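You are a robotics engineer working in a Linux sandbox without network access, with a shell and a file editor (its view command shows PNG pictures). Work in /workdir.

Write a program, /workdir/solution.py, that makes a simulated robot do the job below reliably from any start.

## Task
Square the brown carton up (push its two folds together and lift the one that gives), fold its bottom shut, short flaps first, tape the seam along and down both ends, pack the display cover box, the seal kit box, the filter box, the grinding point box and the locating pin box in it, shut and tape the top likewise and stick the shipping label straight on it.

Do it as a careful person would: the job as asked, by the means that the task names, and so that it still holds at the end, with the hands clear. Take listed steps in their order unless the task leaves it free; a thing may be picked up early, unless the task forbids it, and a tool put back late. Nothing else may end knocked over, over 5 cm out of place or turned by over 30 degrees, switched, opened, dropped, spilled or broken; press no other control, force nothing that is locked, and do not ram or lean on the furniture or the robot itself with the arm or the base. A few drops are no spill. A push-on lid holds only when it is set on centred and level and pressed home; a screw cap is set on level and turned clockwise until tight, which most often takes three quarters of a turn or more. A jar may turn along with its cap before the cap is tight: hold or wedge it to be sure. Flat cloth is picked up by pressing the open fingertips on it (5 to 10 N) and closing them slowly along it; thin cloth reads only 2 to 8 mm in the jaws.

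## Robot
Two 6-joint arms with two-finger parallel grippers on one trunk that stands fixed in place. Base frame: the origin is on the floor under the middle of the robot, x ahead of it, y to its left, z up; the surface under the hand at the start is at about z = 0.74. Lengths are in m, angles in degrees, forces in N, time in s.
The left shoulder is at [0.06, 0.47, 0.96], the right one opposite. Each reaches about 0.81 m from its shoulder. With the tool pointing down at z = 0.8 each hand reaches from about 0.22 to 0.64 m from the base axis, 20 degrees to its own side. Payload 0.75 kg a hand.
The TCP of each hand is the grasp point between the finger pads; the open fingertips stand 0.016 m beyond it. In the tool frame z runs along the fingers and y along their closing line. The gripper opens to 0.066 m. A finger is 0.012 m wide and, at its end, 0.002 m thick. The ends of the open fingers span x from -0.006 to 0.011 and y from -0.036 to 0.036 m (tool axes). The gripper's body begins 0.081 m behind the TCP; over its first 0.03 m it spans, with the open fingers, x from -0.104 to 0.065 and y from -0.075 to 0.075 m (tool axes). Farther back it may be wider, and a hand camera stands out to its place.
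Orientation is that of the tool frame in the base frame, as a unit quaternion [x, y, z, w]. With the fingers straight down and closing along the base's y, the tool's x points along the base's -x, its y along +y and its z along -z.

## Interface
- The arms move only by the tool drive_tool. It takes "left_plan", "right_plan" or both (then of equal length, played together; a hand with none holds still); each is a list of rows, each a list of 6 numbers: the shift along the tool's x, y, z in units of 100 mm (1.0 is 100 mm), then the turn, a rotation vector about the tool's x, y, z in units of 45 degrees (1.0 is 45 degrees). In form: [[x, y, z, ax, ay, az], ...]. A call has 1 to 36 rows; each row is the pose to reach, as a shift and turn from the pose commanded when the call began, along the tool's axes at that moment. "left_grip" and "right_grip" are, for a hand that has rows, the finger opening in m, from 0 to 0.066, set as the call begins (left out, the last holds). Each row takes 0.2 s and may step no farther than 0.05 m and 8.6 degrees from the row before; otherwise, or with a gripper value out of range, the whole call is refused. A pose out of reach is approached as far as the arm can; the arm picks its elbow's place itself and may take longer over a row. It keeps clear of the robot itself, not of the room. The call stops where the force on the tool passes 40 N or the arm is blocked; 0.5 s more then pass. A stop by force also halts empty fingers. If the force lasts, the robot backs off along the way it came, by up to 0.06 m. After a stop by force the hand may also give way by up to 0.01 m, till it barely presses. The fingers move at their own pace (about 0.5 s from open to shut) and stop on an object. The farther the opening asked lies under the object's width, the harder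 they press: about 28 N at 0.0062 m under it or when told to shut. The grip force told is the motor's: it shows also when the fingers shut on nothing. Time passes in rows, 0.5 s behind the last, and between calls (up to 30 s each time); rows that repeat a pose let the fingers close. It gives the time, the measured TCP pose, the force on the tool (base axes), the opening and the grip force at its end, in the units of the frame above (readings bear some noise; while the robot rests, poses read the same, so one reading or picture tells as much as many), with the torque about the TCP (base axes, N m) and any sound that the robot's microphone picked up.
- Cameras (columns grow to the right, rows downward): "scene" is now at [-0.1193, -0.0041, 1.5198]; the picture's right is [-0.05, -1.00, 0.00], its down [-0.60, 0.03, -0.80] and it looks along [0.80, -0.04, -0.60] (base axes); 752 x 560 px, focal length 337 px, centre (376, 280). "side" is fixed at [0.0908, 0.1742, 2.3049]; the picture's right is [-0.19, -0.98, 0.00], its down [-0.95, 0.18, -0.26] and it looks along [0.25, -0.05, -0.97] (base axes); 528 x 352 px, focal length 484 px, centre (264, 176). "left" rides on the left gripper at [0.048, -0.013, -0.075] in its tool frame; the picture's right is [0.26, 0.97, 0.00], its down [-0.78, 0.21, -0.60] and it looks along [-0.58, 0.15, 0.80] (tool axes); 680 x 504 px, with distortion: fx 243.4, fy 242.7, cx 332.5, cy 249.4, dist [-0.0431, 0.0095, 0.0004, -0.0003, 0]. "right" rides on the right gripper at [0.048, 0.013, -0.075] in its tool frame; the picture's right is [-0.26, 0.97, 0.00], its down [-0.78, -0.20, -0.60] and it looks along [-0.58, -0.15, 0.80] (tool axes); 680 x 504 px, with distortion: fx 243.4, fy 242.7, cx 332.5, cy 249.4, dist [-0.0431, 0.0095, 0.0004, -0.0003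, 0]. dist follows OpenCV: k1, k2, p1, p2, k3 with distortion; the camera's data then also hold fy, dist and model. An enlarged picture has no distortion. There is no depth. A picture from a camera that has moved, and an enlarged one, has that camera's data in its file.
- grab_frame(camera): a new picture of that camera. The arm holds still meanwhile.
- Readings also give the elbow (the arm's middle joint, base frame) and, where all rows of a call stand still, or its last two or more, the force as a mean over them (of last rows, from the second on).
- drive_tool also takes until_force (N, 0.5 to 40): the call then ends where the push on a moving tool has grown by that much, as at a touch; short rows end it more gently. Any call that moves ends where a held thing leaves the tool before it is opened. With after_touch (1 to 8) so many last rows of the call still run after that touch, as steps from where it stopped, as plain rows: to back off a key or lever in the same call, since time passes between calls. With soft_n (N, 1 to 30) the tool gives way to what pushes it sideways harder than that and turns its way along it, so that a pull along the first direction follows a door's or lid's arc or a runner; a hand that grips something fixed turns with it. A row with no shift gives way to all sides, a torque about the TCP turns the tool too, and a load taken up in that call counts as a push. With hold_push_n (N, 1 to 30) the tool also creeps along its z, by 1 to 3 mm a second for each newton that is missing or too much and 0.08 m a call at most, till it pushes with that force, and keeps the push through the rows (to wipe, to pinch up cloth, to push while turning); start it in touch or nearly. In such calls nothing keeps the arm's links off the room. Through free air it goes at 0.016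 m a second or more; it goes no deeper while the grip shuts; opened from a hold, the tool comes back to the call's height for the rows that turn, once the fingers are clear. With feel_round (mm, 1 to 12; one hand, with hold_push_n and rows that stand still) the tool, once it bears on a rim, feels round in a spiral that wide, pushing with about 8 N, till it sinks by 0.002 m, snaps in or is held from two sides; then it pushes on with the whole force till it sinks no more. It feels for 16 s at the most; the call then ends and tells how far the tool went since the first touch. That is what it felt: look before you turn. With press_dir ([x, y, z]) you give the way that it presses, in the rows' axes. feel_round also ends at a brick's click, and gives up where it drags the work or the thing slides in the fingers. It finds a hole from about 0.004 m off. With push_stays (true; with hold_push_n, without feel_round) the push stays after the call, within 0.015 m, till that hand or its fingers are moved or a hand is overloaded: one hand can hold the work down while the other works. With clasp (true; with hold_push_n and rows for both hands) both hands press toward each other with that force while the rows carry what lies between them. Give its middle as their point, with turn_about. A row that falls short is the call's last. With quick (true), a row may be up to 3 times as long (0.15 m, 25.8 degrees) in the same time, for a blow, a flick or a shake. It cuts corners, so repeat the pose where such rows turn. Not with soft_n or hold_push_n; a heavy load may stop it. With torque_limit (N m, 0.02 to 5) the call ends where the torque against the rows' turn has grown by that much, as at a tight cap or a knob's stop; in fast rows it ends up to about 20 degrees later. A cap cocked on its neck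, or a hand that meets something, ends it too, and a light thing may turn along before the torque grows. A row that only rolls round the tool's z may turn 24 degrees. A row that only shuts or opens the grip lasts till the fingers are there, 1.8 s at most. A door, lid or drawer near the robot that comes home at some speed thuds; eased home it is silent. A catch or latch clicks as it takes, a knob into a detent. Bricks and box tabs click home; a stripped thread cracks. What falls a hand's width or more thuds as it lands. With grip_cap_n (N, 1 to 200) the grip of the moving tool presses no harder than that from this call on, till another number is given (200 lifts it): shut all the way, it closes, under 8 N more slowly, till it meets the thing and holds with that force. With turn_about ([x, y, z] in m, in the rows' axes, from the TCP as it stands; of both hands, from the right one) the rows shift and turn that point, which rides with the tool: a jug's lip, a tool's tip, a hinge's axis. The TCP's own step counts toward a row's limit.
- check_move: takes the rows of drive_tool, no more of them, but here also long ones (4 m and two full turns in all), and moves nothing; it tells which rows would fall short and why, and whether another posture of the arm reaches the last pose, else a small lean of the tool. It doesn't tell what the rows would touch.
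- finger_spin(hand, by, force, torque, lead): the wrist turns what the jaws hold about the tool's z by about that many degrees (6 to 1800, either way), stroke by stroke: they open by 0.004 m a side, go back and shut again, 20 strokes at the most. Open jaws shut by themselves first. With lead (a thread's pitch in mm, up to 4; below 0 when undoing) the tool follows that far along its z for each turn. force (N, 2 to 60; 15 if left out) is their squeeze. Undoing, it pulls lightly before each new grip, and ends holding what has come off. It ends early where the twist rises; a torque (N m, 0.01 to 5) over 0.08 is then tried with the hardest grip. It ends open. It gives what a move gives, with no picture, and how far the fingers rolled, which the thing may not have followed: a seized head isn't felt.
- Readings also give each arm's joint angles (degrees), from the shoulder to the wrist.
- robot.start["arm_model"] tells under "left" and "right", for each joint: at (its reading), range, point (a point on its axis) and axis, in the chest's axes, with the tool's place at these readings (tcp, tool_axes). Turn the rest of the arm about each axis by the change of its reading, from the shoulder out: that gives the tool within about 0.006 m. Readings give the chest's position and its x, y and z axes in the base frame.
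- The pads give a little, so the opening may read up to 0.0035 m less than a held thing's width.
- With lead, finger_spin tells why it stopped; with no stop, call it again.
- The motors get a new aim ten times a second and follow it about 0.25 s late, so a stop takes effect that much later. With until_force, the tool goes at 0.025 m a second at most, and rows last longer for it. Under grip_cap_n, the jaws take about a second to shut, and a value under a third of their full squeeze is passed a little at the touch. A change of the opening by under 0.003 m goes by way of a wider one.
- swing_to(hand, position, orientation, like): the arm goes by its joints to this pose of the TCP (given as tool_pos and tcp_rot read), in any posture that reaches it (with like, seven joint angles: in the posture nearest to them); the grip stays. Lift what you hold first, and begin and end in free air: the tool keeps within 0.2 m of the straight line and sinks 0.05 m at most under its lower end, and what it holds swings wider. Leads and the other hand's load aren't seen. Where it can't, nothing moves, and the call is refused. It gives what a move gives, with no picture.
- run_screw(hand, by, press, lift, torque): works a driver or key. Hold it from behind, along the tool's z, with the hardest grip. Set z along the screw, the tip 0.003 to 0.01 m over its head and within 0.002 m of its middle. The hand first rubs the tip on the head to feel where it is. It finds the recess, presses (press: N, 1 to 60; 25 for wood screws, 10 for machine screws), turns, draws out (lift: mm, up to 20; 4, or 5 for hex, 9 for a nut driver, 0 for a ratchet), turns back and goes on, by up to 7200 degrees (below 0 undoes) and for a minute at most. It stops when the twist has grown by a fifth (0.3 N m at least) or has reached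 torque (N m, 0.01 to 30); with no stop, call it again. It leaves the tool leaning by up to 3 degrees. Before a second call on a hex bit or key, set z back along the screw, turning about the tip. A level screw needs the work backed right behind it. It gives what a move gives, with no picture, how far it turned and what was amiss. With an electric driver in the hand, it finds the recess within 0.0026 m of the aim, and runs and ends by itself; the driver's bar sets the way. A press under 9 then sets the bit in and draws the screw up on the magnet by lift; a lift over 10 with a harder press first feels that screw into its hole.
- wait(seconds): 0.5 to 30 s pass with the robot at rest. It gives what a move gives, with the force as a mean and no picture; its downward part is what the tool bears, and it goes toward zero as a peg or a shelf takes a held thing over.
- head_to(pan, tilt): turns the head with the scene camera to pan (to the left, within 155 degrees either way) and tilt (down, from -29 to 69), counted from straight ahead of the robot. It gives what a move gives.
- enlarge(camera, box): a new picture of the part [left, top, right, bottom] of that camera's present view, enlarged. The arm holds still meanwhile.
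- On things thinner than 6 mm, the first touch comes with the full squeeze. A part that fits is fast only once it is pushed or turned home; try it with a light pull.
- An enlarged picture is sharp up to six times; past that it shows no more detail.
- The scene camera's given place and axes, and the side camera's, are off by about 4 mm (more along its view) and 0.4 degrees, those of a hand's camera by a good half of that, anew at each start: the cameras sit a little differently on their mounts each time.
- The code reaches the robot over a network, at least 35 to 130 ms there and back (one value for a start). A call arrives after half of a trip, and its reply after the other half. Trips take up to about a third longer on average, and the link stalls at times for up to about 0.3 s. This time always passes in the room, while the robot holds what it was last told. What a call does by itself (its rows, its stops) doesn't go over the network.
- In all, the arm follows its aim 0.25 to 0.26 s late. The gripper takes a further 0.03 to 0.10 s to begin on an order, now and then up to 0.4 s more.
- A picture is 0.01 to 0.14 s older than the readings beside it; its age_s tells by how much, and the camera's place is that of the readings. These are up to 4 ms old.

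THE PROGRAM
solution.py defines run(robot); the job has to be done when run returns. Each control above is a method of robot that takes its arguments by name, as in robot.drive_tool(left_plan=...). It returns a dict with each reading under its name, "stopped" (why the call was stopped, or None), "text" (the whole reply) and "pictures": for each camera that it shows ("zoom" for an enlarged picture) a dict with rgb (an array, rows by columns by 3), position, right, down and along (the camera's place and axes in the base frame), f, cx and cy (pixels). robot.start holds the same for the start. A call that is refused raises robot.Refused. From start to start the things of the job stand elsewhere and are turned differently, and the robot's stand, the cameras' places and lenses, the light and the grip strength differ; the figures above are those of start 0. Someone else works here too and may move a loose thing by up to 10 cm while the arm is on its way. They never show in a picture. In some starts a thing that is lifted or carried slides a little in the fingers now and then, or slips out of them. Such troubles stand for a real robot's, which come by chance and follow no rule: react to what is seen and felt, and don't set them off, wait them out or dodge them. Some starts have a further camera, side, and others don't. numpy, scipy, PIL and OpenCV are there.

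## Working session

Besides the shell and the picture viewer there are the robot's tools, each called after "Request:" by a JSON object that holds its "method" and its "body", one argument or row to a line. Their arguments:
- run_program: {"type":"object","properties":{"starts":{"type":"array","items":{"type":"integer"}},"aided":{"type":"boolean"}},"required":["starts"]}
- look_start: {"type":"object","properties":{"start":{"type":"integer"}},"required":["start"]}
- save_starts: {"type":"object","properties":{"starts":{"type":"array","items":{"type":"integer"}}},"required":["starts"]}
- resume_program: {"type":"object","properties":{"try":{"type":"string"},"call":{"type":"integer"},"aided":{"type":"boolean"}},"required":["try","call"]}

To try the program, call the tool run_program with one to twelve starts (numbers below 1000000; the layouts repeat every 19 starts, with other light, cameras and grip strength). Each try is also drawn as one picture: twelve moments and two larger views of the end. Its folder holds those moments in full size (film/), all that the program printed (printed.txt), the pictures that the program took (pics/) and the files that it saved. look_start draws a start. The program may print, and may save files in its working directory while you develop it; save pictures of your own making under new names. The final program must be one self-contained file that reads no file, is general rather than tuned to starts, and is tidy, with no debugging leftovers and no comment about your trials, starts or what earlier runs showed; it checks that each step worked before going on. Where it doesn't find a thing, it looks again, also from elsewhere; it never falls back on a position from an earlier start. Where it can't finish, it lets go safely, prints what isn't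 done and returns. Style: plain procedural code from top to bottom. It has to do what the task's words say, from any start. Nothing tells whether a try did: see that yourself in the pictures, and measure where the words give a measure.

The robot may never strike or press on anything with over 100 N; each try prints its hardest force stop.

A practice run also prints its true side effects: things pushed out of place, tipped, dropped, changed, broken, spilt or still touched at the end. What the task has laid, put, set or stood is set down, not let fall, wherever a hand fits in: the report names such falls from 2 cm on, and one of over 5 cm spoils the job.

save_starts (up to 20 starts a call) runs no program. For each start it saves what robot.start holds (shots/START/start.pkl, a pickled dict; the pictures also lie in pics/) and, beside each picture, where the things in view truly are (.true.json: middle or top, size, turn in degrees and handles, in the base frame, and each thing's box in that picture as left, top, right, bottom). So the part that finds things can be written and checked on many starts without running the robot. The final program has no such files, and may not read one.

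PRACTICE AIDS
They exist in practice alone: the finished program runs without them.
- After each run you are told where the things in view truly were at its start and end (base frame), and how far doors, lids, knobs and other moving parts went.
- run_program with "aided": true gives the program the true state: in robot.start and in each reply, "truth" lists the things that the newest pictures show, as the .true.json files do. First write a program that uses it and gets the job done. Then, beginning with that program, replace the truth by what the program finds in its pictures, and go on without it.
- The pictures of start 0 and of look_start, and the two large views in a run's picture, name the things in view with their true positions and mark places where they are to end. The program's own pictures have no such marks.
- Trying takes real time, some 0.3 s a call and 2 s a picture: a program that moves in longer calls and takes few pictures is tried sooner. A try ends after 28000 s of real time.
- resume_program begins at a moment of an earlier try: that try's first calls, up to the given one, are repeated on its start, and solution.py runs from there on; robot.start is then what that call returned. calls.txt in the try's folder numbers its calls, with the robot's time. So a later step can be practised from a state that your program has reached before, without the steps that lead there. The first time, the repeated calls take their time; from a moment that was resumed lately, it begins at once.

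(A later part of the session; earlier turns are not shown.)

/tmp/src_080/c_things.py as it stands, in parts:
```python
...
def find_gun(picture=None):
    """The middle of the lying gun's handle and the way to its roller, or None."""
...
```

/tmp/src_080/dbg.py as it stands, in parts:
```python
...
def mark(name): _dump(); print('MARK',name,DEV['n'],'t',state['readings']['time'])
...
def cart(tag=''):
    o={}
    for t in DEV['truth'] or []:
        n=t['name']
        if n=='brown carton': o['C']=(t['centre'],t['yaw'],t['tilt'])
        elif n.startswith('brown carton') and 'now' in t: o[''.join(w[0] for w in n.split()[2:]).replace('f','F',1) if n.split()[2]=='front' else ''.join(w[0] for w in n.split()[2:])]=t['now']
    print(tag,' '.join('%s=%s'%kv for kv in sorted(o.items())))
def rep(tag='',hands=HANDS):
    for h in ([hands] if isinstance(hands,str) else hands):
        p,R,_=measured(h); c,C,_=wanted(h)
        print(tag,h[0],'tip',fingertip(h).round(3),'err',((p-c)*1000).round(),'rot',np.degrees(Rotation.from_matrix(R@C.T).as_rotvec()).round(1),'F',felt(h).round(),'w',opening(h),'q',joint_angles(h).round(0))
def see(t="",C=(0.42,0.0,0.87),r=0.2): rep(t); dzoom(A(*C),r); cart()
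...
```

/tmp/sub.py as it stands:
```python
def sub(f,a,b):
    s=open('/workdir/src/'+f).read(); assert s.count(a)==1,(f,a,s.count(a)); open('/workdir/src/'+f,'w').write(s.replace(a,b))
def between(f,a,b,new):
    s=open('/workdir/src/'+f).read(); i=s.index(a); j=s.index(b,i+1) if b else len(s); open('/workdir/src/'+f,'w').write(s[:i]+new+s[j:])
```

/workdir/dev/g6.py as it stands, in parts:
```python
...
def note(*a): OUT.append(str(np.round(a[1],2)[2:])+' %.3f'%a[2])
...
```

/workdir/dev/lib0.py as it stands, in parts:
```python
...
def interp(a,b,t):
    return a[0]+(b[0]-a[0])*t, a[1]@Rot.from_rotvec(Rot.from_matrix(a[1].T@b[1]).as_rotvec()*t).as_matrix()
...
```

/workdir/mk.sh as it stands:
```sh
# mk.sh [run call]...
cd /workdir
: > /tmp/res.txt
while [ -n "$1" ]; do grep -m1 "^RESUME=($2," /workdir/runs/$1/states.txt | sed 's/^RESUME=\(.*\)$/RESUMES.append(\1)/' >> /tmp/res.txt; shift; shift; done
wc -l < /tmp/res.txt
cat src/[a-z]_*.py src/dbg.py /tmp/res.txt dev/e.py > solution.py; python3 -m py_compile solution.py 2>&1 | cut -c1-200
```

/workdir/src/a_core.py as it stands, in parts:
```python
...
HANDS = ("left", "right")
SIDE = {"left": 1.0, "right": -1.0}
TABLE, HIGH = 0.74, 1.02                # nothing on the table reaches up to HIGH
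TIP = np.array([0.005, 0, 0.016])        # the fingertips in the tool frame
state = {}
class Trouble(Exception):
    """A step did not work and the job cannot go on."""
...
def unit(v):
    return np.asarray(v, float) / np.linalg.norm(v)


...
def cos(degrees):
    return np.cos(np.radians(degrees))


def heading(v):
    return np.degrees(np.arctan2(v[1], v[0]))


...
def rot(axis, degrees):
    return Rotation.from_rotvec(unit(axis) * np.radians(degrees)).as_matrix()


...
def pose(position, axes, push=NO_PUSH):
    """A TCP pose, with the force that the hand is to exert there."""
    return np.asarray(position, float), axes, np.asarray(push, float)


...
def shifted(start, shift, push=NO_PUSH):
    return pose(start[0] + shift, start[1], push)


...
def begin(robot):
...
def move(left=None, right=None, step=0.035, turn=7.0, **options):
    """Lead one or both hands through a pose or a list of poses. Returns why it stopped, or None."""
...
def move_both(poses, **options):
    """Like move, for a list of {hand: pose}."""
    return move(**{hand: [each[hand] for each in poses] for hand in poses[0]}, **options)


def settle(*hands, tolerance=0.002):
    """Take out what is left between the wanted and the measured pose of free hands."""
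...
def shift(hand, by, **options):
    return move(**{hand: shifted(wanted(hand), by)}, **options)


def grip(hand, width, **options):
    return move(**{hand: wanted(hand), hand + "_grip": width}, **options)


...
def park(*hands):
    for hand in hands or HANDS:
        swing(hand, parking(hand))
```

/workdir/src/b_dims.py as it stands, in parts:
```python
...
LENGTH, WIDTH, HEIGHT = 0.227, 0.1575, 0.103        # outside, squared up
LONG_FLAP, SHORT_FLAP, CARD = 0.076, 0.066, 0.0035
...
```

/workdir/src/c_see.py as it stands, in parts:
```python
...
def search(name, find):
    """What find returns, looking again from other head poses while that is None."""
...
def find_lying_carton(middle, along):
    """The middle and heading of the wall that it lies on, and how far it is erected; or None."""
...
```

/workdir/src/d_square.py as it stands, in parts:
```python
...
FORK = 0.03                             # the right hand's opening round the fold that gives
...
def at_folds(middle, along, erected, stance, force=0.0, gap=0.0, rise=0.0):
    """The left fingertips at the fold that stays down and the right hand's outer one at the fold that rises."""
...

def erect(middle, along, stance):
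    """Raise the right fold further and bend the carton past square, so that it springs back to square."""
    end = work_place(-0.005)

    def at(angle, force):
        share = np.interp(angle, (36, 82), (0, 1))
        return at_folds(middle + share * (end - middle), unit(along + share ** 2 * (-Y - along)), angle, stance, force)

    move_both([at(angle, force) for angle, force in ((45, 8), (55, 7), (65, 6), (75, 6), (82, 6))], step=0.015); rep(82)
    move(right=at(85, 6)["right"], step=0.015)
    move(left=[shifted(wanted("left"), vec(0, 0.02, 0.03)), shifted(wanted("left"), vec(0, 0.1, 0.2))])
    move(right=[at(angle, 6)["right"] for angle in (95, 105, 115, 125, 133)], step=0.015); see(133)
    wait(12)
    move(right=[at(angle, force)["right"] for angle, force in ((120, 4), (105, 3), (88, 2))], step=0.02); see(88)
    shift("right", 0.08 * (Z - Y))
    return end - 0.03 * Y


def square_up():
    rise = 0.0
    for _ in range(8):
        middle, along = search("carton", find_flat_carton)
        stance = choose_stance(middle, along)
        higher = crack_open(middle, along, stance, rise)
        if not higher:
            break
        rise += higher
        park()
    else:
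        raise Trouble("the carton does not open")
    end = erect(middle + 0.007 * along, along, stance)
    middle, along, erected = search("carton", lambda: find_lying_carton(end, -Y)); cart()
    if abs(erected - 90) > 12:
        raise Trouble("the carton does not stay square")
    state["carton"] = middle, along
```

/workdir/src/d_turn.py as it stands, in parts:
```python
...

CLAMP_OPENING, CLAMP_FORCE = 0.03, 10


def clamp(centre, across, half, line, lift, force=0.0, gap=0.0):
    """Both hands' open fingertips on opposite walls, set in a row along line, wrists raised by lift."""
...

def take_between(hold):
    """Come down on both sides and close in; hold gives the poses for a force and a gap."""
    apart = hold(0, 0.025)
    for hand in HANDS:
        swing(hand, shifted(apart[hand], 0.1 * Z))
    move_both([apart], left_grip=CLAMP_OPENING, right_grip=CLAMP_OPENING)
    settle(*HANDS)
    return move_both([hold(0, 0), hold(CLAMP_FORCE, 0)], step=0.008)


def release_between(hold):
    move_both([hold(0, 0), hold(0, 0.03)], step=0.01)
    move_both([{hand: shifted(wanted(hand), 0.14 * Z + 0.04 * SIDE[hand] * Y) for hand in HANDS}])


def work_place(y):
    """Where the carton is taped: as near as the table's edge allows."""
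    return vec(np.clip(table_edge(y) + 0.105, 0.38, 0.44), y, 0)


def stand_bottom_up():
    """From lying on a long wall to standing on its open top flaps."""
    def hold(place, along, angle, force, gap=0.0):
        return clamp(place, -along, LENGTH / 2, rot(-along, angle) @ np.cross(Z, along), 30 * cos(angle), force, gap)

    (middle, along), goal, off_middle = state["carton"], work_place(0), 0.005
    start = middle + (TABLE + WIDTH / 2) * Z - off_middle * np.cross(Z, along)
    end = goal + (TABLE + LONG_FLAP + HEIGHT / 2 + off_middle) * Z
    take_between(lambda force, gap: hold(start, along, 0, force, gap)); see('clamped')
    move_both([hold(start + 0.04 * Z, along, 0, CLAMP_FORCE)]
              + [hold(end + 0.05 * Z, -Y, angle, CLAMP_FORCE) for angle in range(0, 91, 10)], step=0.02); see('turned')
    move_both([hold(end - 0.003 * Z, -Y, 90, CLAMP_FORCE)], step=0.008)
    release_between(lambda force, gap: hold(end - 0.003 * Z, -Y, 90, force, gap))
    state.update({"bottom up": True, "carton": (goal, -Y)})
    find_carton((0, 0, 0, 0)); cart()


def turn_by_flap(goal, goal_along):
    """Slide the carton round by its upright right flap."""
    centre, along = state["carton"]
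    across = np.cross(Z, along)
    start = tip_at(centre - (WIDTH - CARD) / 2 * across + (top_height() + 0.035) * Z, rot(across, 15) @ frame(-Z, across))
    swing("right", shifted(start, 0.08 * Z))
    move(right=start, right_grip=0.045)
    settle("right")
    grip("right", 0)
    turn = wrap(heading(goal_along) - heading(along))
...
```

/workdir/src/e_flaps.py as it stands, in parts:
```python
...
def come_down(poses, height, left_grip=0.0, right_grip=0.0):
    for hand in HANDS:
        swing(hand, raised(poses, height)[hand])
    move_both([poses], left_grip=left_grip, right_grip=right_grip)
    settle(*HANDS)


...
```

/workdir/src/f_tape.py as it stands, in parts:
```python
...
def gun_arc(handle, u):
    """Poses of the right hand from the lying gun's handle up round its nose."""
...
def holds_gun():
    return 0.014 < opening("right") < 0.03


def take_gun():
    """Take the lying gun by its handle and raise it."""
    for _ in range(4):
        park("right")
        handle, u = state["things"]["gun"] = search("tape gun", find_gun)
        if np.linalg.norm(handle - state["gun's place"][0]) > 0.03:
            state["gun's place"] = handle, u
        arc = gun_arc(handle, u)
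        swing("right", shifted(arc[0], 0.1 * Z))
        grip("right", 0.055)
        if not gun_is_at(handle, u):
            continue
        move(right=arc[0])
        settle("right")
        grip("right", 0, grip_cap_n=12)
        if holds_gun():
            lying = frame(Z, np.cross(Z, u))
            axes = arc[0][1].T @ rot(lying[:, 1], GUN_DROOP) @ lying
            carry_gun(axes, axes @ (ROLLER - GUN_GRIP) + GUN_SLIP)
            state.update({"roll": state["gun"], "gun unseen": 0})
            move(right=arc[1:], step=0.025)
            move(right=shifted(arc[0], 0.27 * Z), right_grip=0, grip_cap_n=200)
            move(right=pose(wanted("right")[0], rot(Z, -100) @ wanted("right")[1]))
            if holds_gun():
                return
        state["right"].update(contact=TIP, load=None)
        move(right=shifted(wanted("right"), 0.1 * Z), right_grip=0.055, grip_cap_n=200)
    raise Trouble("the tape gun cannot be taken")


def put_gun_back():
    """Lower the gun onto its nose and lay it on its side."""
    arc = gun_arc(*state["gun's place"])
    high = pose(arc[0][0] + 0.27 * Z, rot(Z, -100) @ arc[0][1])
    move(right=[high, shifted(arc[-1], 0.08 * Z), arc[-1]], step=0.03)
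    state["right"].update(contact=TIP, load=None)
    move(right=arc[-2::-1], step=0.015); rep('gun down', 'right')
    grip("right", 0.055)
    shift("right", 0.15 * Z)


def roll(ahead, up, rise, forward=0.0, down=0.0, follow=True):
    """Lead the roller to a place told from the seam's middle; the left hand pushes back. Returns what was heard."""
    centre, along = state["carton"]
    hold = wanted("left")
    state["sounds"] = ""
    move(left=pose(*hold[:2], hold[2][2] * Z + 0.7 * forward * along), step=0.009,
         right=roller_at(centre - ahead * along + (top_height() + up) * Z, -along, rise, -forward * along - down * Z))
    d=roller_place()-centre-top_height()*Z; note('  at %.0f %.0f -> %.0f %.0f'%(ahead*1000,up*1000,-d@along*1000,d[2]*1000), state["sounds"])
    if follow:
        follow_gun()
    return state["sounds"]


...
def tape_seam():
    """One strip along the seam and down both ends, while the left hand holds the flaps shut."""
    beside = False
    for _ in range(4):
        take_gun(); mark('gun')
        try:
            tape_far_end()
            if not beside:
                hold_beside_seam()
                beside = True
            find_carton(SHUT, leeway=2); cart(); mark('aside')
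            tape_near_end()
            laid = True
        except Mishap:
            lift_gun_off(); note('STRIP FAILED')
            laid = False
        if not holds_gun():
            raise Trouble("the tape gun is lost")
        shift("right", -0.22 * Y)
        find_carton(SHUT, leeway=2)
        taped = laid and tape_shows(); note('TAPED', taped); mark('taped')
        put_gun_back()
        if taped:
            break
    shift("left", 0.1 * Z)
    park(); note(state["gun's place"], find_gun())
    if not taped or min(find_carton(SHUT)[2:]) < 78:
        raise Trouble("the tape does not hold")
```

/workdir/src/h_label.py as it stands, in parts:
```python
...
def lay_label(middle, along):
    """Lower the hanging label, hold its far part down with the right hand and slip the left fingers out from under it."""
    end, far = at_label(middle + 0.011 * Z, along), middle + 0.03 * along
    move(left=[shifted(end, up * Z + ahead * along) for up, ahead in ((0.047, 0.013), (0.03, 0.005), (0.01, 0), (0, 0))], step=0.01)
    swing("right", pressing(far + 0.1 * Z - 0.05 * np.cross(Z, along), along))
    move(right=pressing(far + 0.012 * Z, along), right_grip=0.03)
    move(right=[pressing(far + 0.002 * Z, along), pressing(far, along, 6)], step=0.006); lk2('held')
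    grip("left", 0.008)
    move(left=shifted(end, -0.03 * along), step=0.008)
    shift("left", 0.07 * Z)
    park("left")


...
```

View /tmp/a.png

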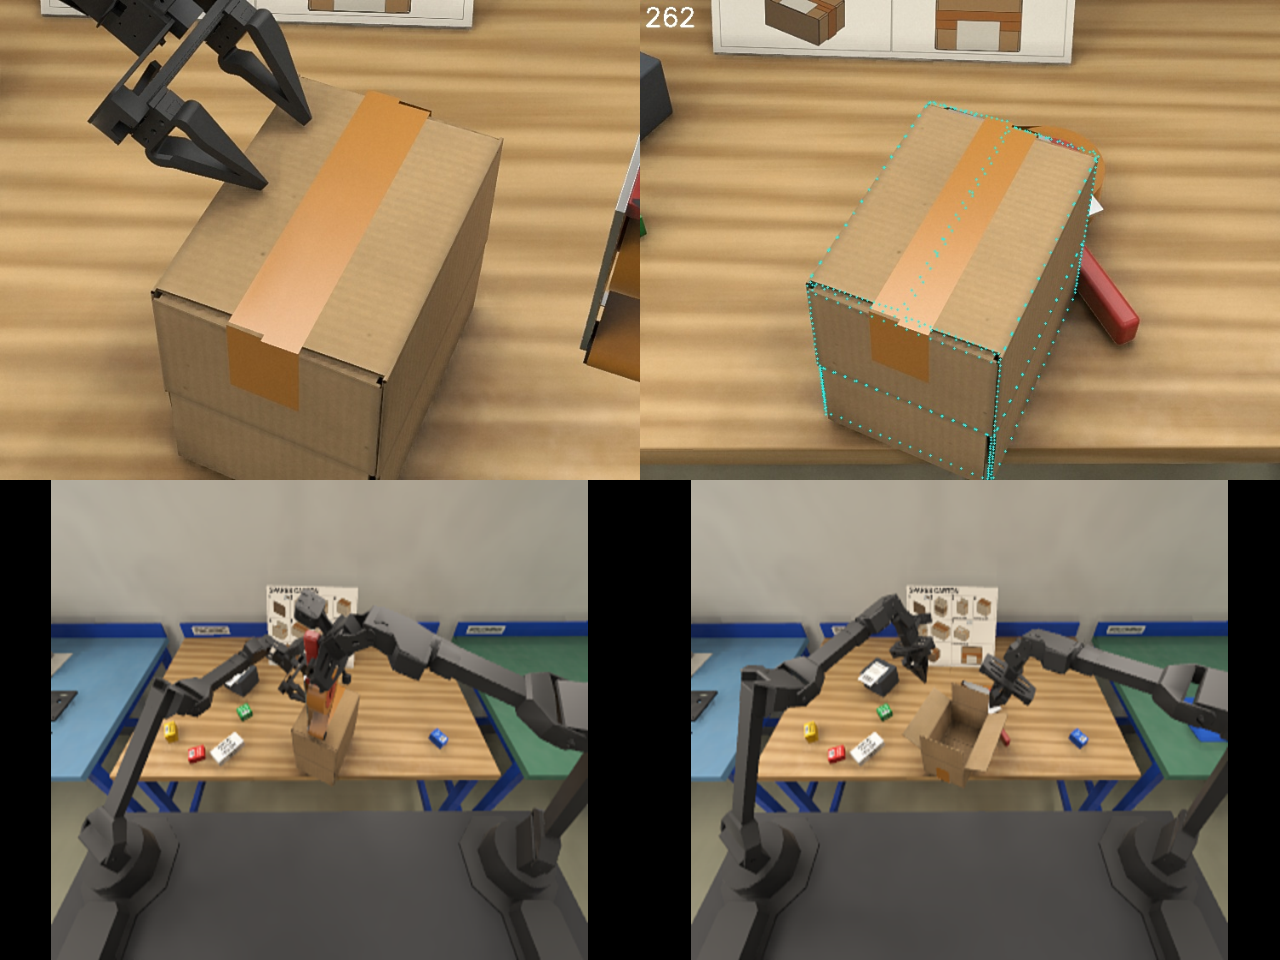

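```bash
cd /workdir; python3 - <<'E'
exec(open('/tmp/sub.py').read())
f='d_square.py'
sub(f,'''def erect(middle, along, stance):
    """Raise the right fold further and bend the carton past square, so that it springs back to square."""
    end = work_place(-0.005)

    def at(angle, force):
        share = np.interp(angle, (36, 82), (0, 1))
        return at_folds(middle + share * (end - middle), unit(along + share ** 2 * (-Y - along)), angle, stance, force)

    move_both([at(angle, force) for angle, force in ((45, 8), (55, 7), (65, 6), (75, 6), (82, 6))], step=0.015); rep(82)
''','''def erect(middle, along, stance, start):
    """Raise the right fold from the angle start and bend the carton past square, so that it springs back to square."""
    end = work_place(-0.005)

    def at(angle, force):
        share = np.interp(angle, (start, 82), (0, 1))
        return at_folds(middle + share * (end - middle), unit(along + share ** 2 * (-Y - along)), angle, stance, force)

    move_both([at(angle, force) for angle, force in ((45, 8), (55, 7), (65, 6), (75, 6), (82, 6)) if angle > start], step=0.015); rep(82)
''')
between(f,'    return end - 0.03 * Y\n','def square_up','''    state["carton"] = end - 0.03 * Y, -Y


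def see_to_square():
    """Find the lying carton, and erect it anew while it leans."""
    for _ in range(4):
        middle, along, erected = search("carton", lambda: find_lying_carton(*state["carton"])); cart()
        state["carton"] = middle, along
        if erected > 86:
            return
        start, stance = min(erected, 80), (0, (0, 0))
        come_down(at_folds(middle, along, start, stance, gap=0.02), 0.1, right_grip=FORK)
        move_both([at_folds(middle, along, start, stance, force) for force in (0, 6)], step=0.01)
        erect(middle, along, stance, start)
    raise Trouble("the carton does not stay square")


''')
between(f,'    end = erect(middle + 0.007',None,'''    erect(middle + 0.007 * along, along, stance, 36)
    see_to_square()
''')
f='d_turn.py'
sub(f,'CLAMP_OPENING, CLAMP_FORCE = 0.03, 10\n','CLAMP_OPENING = 0.03\nTUBE_FORCE, CLAMP_FORCE = 6.5, 10       # while both ends are open, a hard clamp would skew the carton\n')
sub(f,'def take_between(hold):','def take_between(hold, force):')
sub(f,'''    settle(*HANDS)
    return move_both([hold(0, 0), hold(CLAMP_FORCE, 0)], step=0.008)''','''    move_both([hold(0, 0.008)], step=0.01)
    for _ in range(2):
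        settle(*HANDS, tolerance=0.0012)
    move_both([hold(0, 0), hold(force, 0)], step=0.008)''')
between(f,'    def hold(place, along, angle, force, gap=0.0):\n        return clamp(place, -along','    state.update({"bottom up": True','''    def hold(place, along, angle, force, gap=0.0):
        turn = rot(-along, angle)
        poses = clamp(place, -along, LENGTH / 2, turn @ np.cross(Z, along), 30 * cos(angle), force, gap)
        return {hand: shifted(target, SIDE[hand] * left_higher / 2 * turn @ Z, target[2]) for hand, target in poses.items()}

    goal, off_middle, left_higher = work_place(0), 0.005, -0.002
    for _ in range(4):
        middle, along = state["carton"]
        start = middle + (TABLE + WIDTH / 2) * Z - off_middle * np.cross(Z, along)
        take_between(lambda force, gap: hold(start, along, 0, force, gap), TUBE_FORCE); see('clamped')
        found = find_lying_carton(middle, along)
        if found and abs(found[2] - 90.5) < 5:
            break
        release_between(lambda force, gap: hold(start, along, 0, force, gap)); note('SKEWED')
        left_higher += 0.004 * np.sign(found[2] - 90) if found else 0
        see_to_square()
    else:
        raise Trouble("the carton skews between the hands")
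    end = goal + (TABLE + LONG_FLAP + HEIGHT / 2 + off_middle) * Z
    move_both([hold(start + 0.04 * Z, along, 0, TUBE_FORCE)]
              + [hold(end + 0.05 * Z, -Y, angle, TUBE_FORCE) for angle in range(0, 91, 10)], step=0.02); see('turned')
    move_both([hold(end - 0.003 * Z, -Y, 90, TUBE_FORCE)], step=0.008)
    release_between(lambda force, gap: hold(end - 0.003 * Z, -Y, 90, force, gap))
''')
sub(f,'''hold(start, along, 0, force, gap)); see('clamped')
    move_both([hold(start + 0.04 * Z, along, 0, CLAMP_FORCE)]''','''hold(start, along, 0, force, gap), CLAMP_FORCE); see('clamped')
    move_both([hold(start + 0.04 * Z, along, 0, CLAMP_FORCE)]''')
f='f_tape.py'
sub(f,'''def take_gun():
    """Take the lying gun by its handle and raise it."""''','''def take_gun(slipped=False):
    """Take the lying gun by its handle and raise it. Its place is where it lies, unless it slipped there."""''')
sub(f,'''        if np.linalg.norm(handle - state["gun's place"][0]) > 0.03:''','''        if np.linalg.norm(handle - state["gun's place"][0]) > 0.03 and not slipped:''')
sub(f,'''            if holds_gun():
                return
        state''','''            if holds_gun():
                return
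            slipped = True
        state''')
between(f,'def put_gun_back():','def roll(','''def put_gun_back():
    """Lower the gun onto its nose and lay it on its side; if it slips on the way, take it up again."""
    place, heading_there = state["gun's place"]
    arc = gun_arc(place, heading_there)
    high = shifted(arc[0], 0.27 * Z)
    for _ in range(3):
        move(right=[pose(high[0], rot(Z, -100) @ high[1]), high, shifted(arc[-1], 0.06 * Z), arc[-1]], step=0.03)
        state["right"].update(contact=TIP, load=None)
        if holds_gun():
            move(right=arc[-2::-1], step=0.015); rep('gun down', 'right')
        grip("right", 0.055)
        shift("right", 0.15 * Z)
        park("right")
        handle, u = state["things"]["gun"] = search("tape gun", find_gun); note('gun off', handle - place, heading(u) - heading(heading_there))
        if np.linalg.norm(handle - place) < 0.03 and u @ heading_there > cos(18):
            return
        take_gun(slipped=True)
    raise Trouble("the tape gun cannot be put back")


''')
sub(f,'''    park(); note(state["gun's place"], find_gun())''','''    park("left")''')
E
sed -i 's/heading_there/way/g' src/f_tape.py; grep -n "way" src/f_tape.py
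cat > dev/e.py <<'E'
def run(robot):
    begin(robot)
    middle, along = state["carton"]
    def hold(place, along, angle, force, gap=0.0):
        p = clamp(place, -along, LENGTH / 2, rot(-along, angle) @ np.cross(Z, along), 30 * cos(angle), force, gap)
        return {h: shifted(p[h], SIDE[h] * 0.003 * Z, p[h][2]) for h in HANDS}
    start = middle + (TABLE + WIDTH / 2) * Z - 0.005 * np.cross(Z, along)
    take_between(lambda f, g: hold(start, along, 0, f, g), 10); see('spoil')
    release_between(lambda f, g: hold(start, along, 0, f, g))
    see_to_square(); mark('again')
    stand_bottom_up(); mark('stood')
E
./mk.sh 083_start17 93
```

```text
141:    """Lower the gun onto its nose and lay it on its side; if it slips on the way, take it up again."""
142:    place, way = state["gun's place"]
143:    arc = gun_arc(place, way)
153:        handle, u = state["things"]["gun"] = search("tape gun", find_gun); note('gun off', handle - place, heading(u) - heading(way))
154:        if np.linalg.norm(handle - place) < 0.03 and u @ way > cos(18):
224:    """Tip the gun until its blade meets the tape, and draw it away."""
276:            find_carton(SHUT, leeway=2); cart(); mark('aside')
285:        find_carton(SHUT, leeway=2)
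1
```

Request:
{"method": "resume_program", "body": {
  "try": "083_start17",
  "call": 93,
  "aided": true
}}

```text
start 17: the program ran to its end; ended at 176 s after 41 calls; force stops 0; side effects: none; picture: runs/088_start17/film.png
truly, at the start (base frame, m): brown carton middle [0.437, 0.112, 0.742], turned -87.0 degrees; display cover box middle [0.492, 0.309, 0.752], turned -161.0 degrees; brown carton inside top [0.392, 0.109, 0.818], turned -87.0 degrees; seal kit box middle [0.536, 0.424, 0.752], turned 140.0 degrees; filter box middle [0.518, 0.53, 0.758], turned -127.0 degrees; grinding point box middle [0.382, 0.364, 0.751], turned -30.0 degrees; locating pin box middle [0.553, -0.531, 0.754], turned -135.0 degrees; shipping label middle [0.683, 0.262, 0.815], turned -69.0 degrees; brown carton back bottom flap middle [0.356, -0.043, 0.751], turned to 0.0 degrees (shut 90.0, open 0.0); brown carton back wall middle [0.444, -0.038, 0.751], turned to 178.0 degrees (shut 90.0, open 0.0); brown carton left bottom flap middle [0.35, 0.142, 0.748], turned to 0.0 degrees (shut 90.0, open 0.0); brown carton front bottom flap middle [0.348, 0.107, 0.742], turned to 0.0 degrees (shut 90.0, open 0.0); brown carton left wall middle [0.435, 0.147, 0.748], turned to 2.0 degrees (shut 90.0, open 0.0); brown carton back top flap middle [0.533, -0.034, 0.751], turned to 0.0 degrees (shut 90.0, open 0.0); brown carton left top flap middle [0.52, 0.151, 0.748], turned to 0.0 degrees (shut 90.0, open 0.0); brown carton front top flap middle [0.525, 0.116, 0.742], turned to 0.0 degrees (shut 90.0, open 0.0)
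truly, at the end (base frame, m): brown carton middle [0.306, 0.001, 0.862], turned -90.0 degrees; display cover box middle [0.492, 0.309, 0.752], turned -161.0 degrees; brown carton inside top [0.382, 0.001, 0.909], turned -90.0 degrees; seal kit box middle [0.536, 0.424, 0.752], turned 140.0 degrees; filter box middle [0.518, 0.53, 0.758], turned -127.0 degrees; grinding point box middle [0.382, 0.364, 0.751], turned -30.0 degrees; locating pin box middle [0.553, -0.531, 0.754], turned -135.0 degrees; shipping label middle [0.683, 0.262, 0.815], turned -69.0 degrees; brown carton right bottom flap middle [0.38, -0.112, 0.949], turned to -0.0 degrees (shut 90.0, open 0.0); brown carton left bottom flap middle [0.381, 0.112, 0.949], turned to -0.0 degrees (shut 90.0, open 0.0); brown carton right wall middle [0.383, -0.112, 0.864], turned to 89.3 degrees (shut 90.0, open 0.0); brown carton left wall middle [0.384, 0.112, 0.864], turned to 89.3 degrees (shut 90.0, open 0.0); brown carton back bottom flap middle [0.457, -0.001, 0.955], turned to 0.0 degrees (shut 90.0, open 0.0); brown carton front bottom flap middle [0.304, 0.001, 0.951], turned to 0.1 degrees (shut 90.0, open 0.0); brown carton right top flap middle [0.385, -0.112, 0.779], turned to 0.2 degrees (shut 90.0, open 0.0); brown carton left top flap middle [0.386, 0.112, 0.779], turned to 0.0 degrees (shut 90.0, open 0.0)
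truly, parts that move: brown carton back bottom flap turns from 90 (shut) to 0 (open) degrees: 0 at the start, 0 to 0 on the way, 0 at the end; brown carton back wall turns from 90 (shut) to 0 (open) degrees: 178 at the start, 45 to 178 on the way, 90.7 at the end; brown carton left bottom flap turns from 90 (shut) to 0 (open) degrees: 0 at the start, 0 to 0 on the way, -0 at the end; brown carton front bottom flap turns from 90 (shut) to 0 (open) degrees: 0 at the start, 0 to 0.1 on the way, 0.1 at the end; brown carton left wall turns from 90 (shut) to 0 (open) degrees: 2 at the start, 2 to 135 on the way, 89.3 at the end; brown carton back top flap turns from 90 (shut) to 0 (open) degrees: 0 at the start, 0 to 14.3 on the way, 14.3 at the end; brown carton left top flap turns from 90 (shut) to 0 (open) degrees: 0 at the start, 0 to 0 on the way, 0 at the end; brown carton front top flap turns from 90 (shut) to 0 (open) degrees: 0 at the start, 0 to 0 on the way, 0 at the end
```

```bash
cd /workdir; cut -c1-125 runs/088_start17/log.txt | sed 's/rot \[[^]]*\]//; s/bbf=[^ ]* //; s/btf=[^ ]* //; s/lbf.*//'
```

```text
spoil l tip [0.361 0.089 0.826] err [ -5. -10.   4.]  F [-2.  5. -0.] w 0.0299 q [  34.   29.  120.  106.
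spoil r tip [ 0.375 -0.124  0.818] err [-5.  7.  2.]  F [-2. -4.  0.] w 0.0303 q [  26.   32.  116.   91.
 C=([0.375, 0.012, 0.764], -85.0, 11) Fbf=0.1 bw=126.3 
match [  0.369   -0.0304 -85.9786  86.0369] 0.211
match [  0.3701   0.0148 -85.3782  68.4728] 0.277
 C=([0.377, 0.013, 0.742], -86.0, 0) bw=112.0 
82 l tip [0.377 0.102 0.752] err [-3. -6.  5.]  F [-5.  6.  4.] w 0.0 q [ 37.  36. 107.  66.  30. -20.]
82 r tip [ 0.376 -0.118  0.902] err [-4.  5.  2.]  F [7. 2. 1.] w 0.0303 q [ 37.  16. 103.  34.  47.  16.
133 l tip [0.378 0.209 0.949] err [-2. -0.  3.]  F [ 2. -2. -3.] w 0.0 q [ 23.   4. 111.  39.  56.   3.]
133 r tip [ 0.391 -0.011  0.859] err [ 11. -11.  -2.]  F [-6. -8. 10.] w 0.0299 q [47. 34. 82. 28. 45. 31
 C=([0.386, -0.022, 0.742], -92.0, 0) Fbf=0.1 bw=45.0 lw=135.0 rbf=-0.0 rtf=-0.0 rw=135.0
88 l tip [0.38  0.209 0.951] err [-1.  0.  5.]  F [ 1. -1. -2.] w 0.0 q [ 23.   4. 111.  39.  56.   3.]
88 r tip [ 0.379 -0.105  0.901] err [-1.  2.  1.]  F [5. 5. 0.] w 0.0299 q [ 38.  18. 100.  32.  48.  19.
 C=([0.386, -0.026, 0.742], -92.0, 0) bw=83.6 
match [  0.3789  -0.0239 -90.9724  91.8309] 0.302
 C=([0.386, -0.026, 0.742], -92.0, 0) bw=87.5 
MARK again 120 t 154.4
clamped l tip [0.375 0.093 0.819] err [-1.  2.  1.]  F [-3. 12.  2.] w 0.0299 q [  31.   32.  115.   97. 
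clamped r tip [ 0.373 -0.14   0.821] err [ 1. -1.  1.]  F [ -4. -11.   1.] w 0.0303 q [  25.   29.  122. 
 C=([0.386, -0.026, 0.742], -92.0, 0) bw=88.7 
match [  0.3797  -0.0248 -90.8899  91.0203] 0.3
turned l tip [0.38  0.114 0.924] err [1. 1. 2.]  F [ 5.  4. -5.] w 0.0299 q [ 23.  31. 119. 111.  79. -63
turned r tip [ 0.381 -0.112  0.921] err [-0.  1. -1.]  F [ 4. -5. -6.] w 0.0304 q [ 23.  32. 119. 110.  7
 C=([0.309, 0.0, 0.938], -90.0, 104) bw=89.8 
match [  0.3746   0.0007 -89.6486  -1.0537   0.9234   1.1421   1.4008  -5.8305] 0.29
 C=([0.306, 0.001, 0.862], -90.0, 88) Fbf=0.1 
MARK stood 134 t 175.6
```

```bash
cd /workdir; sed -i 's/^TUBE_FORCE, CLAMP_FORCE = 6.5, 10       #/TUBE_FORCE, CLAMP_FORCE = 9, 10         #/' src/d_turn.py; : > dev/e.py; ./mk.sh; python3 -m pyflakes solution.py 2>&1 | head; rm -rf /tmp/src_089; cp -r src /tmp/src_089
```

```text
0
python3.13: No module named pyflakes
```

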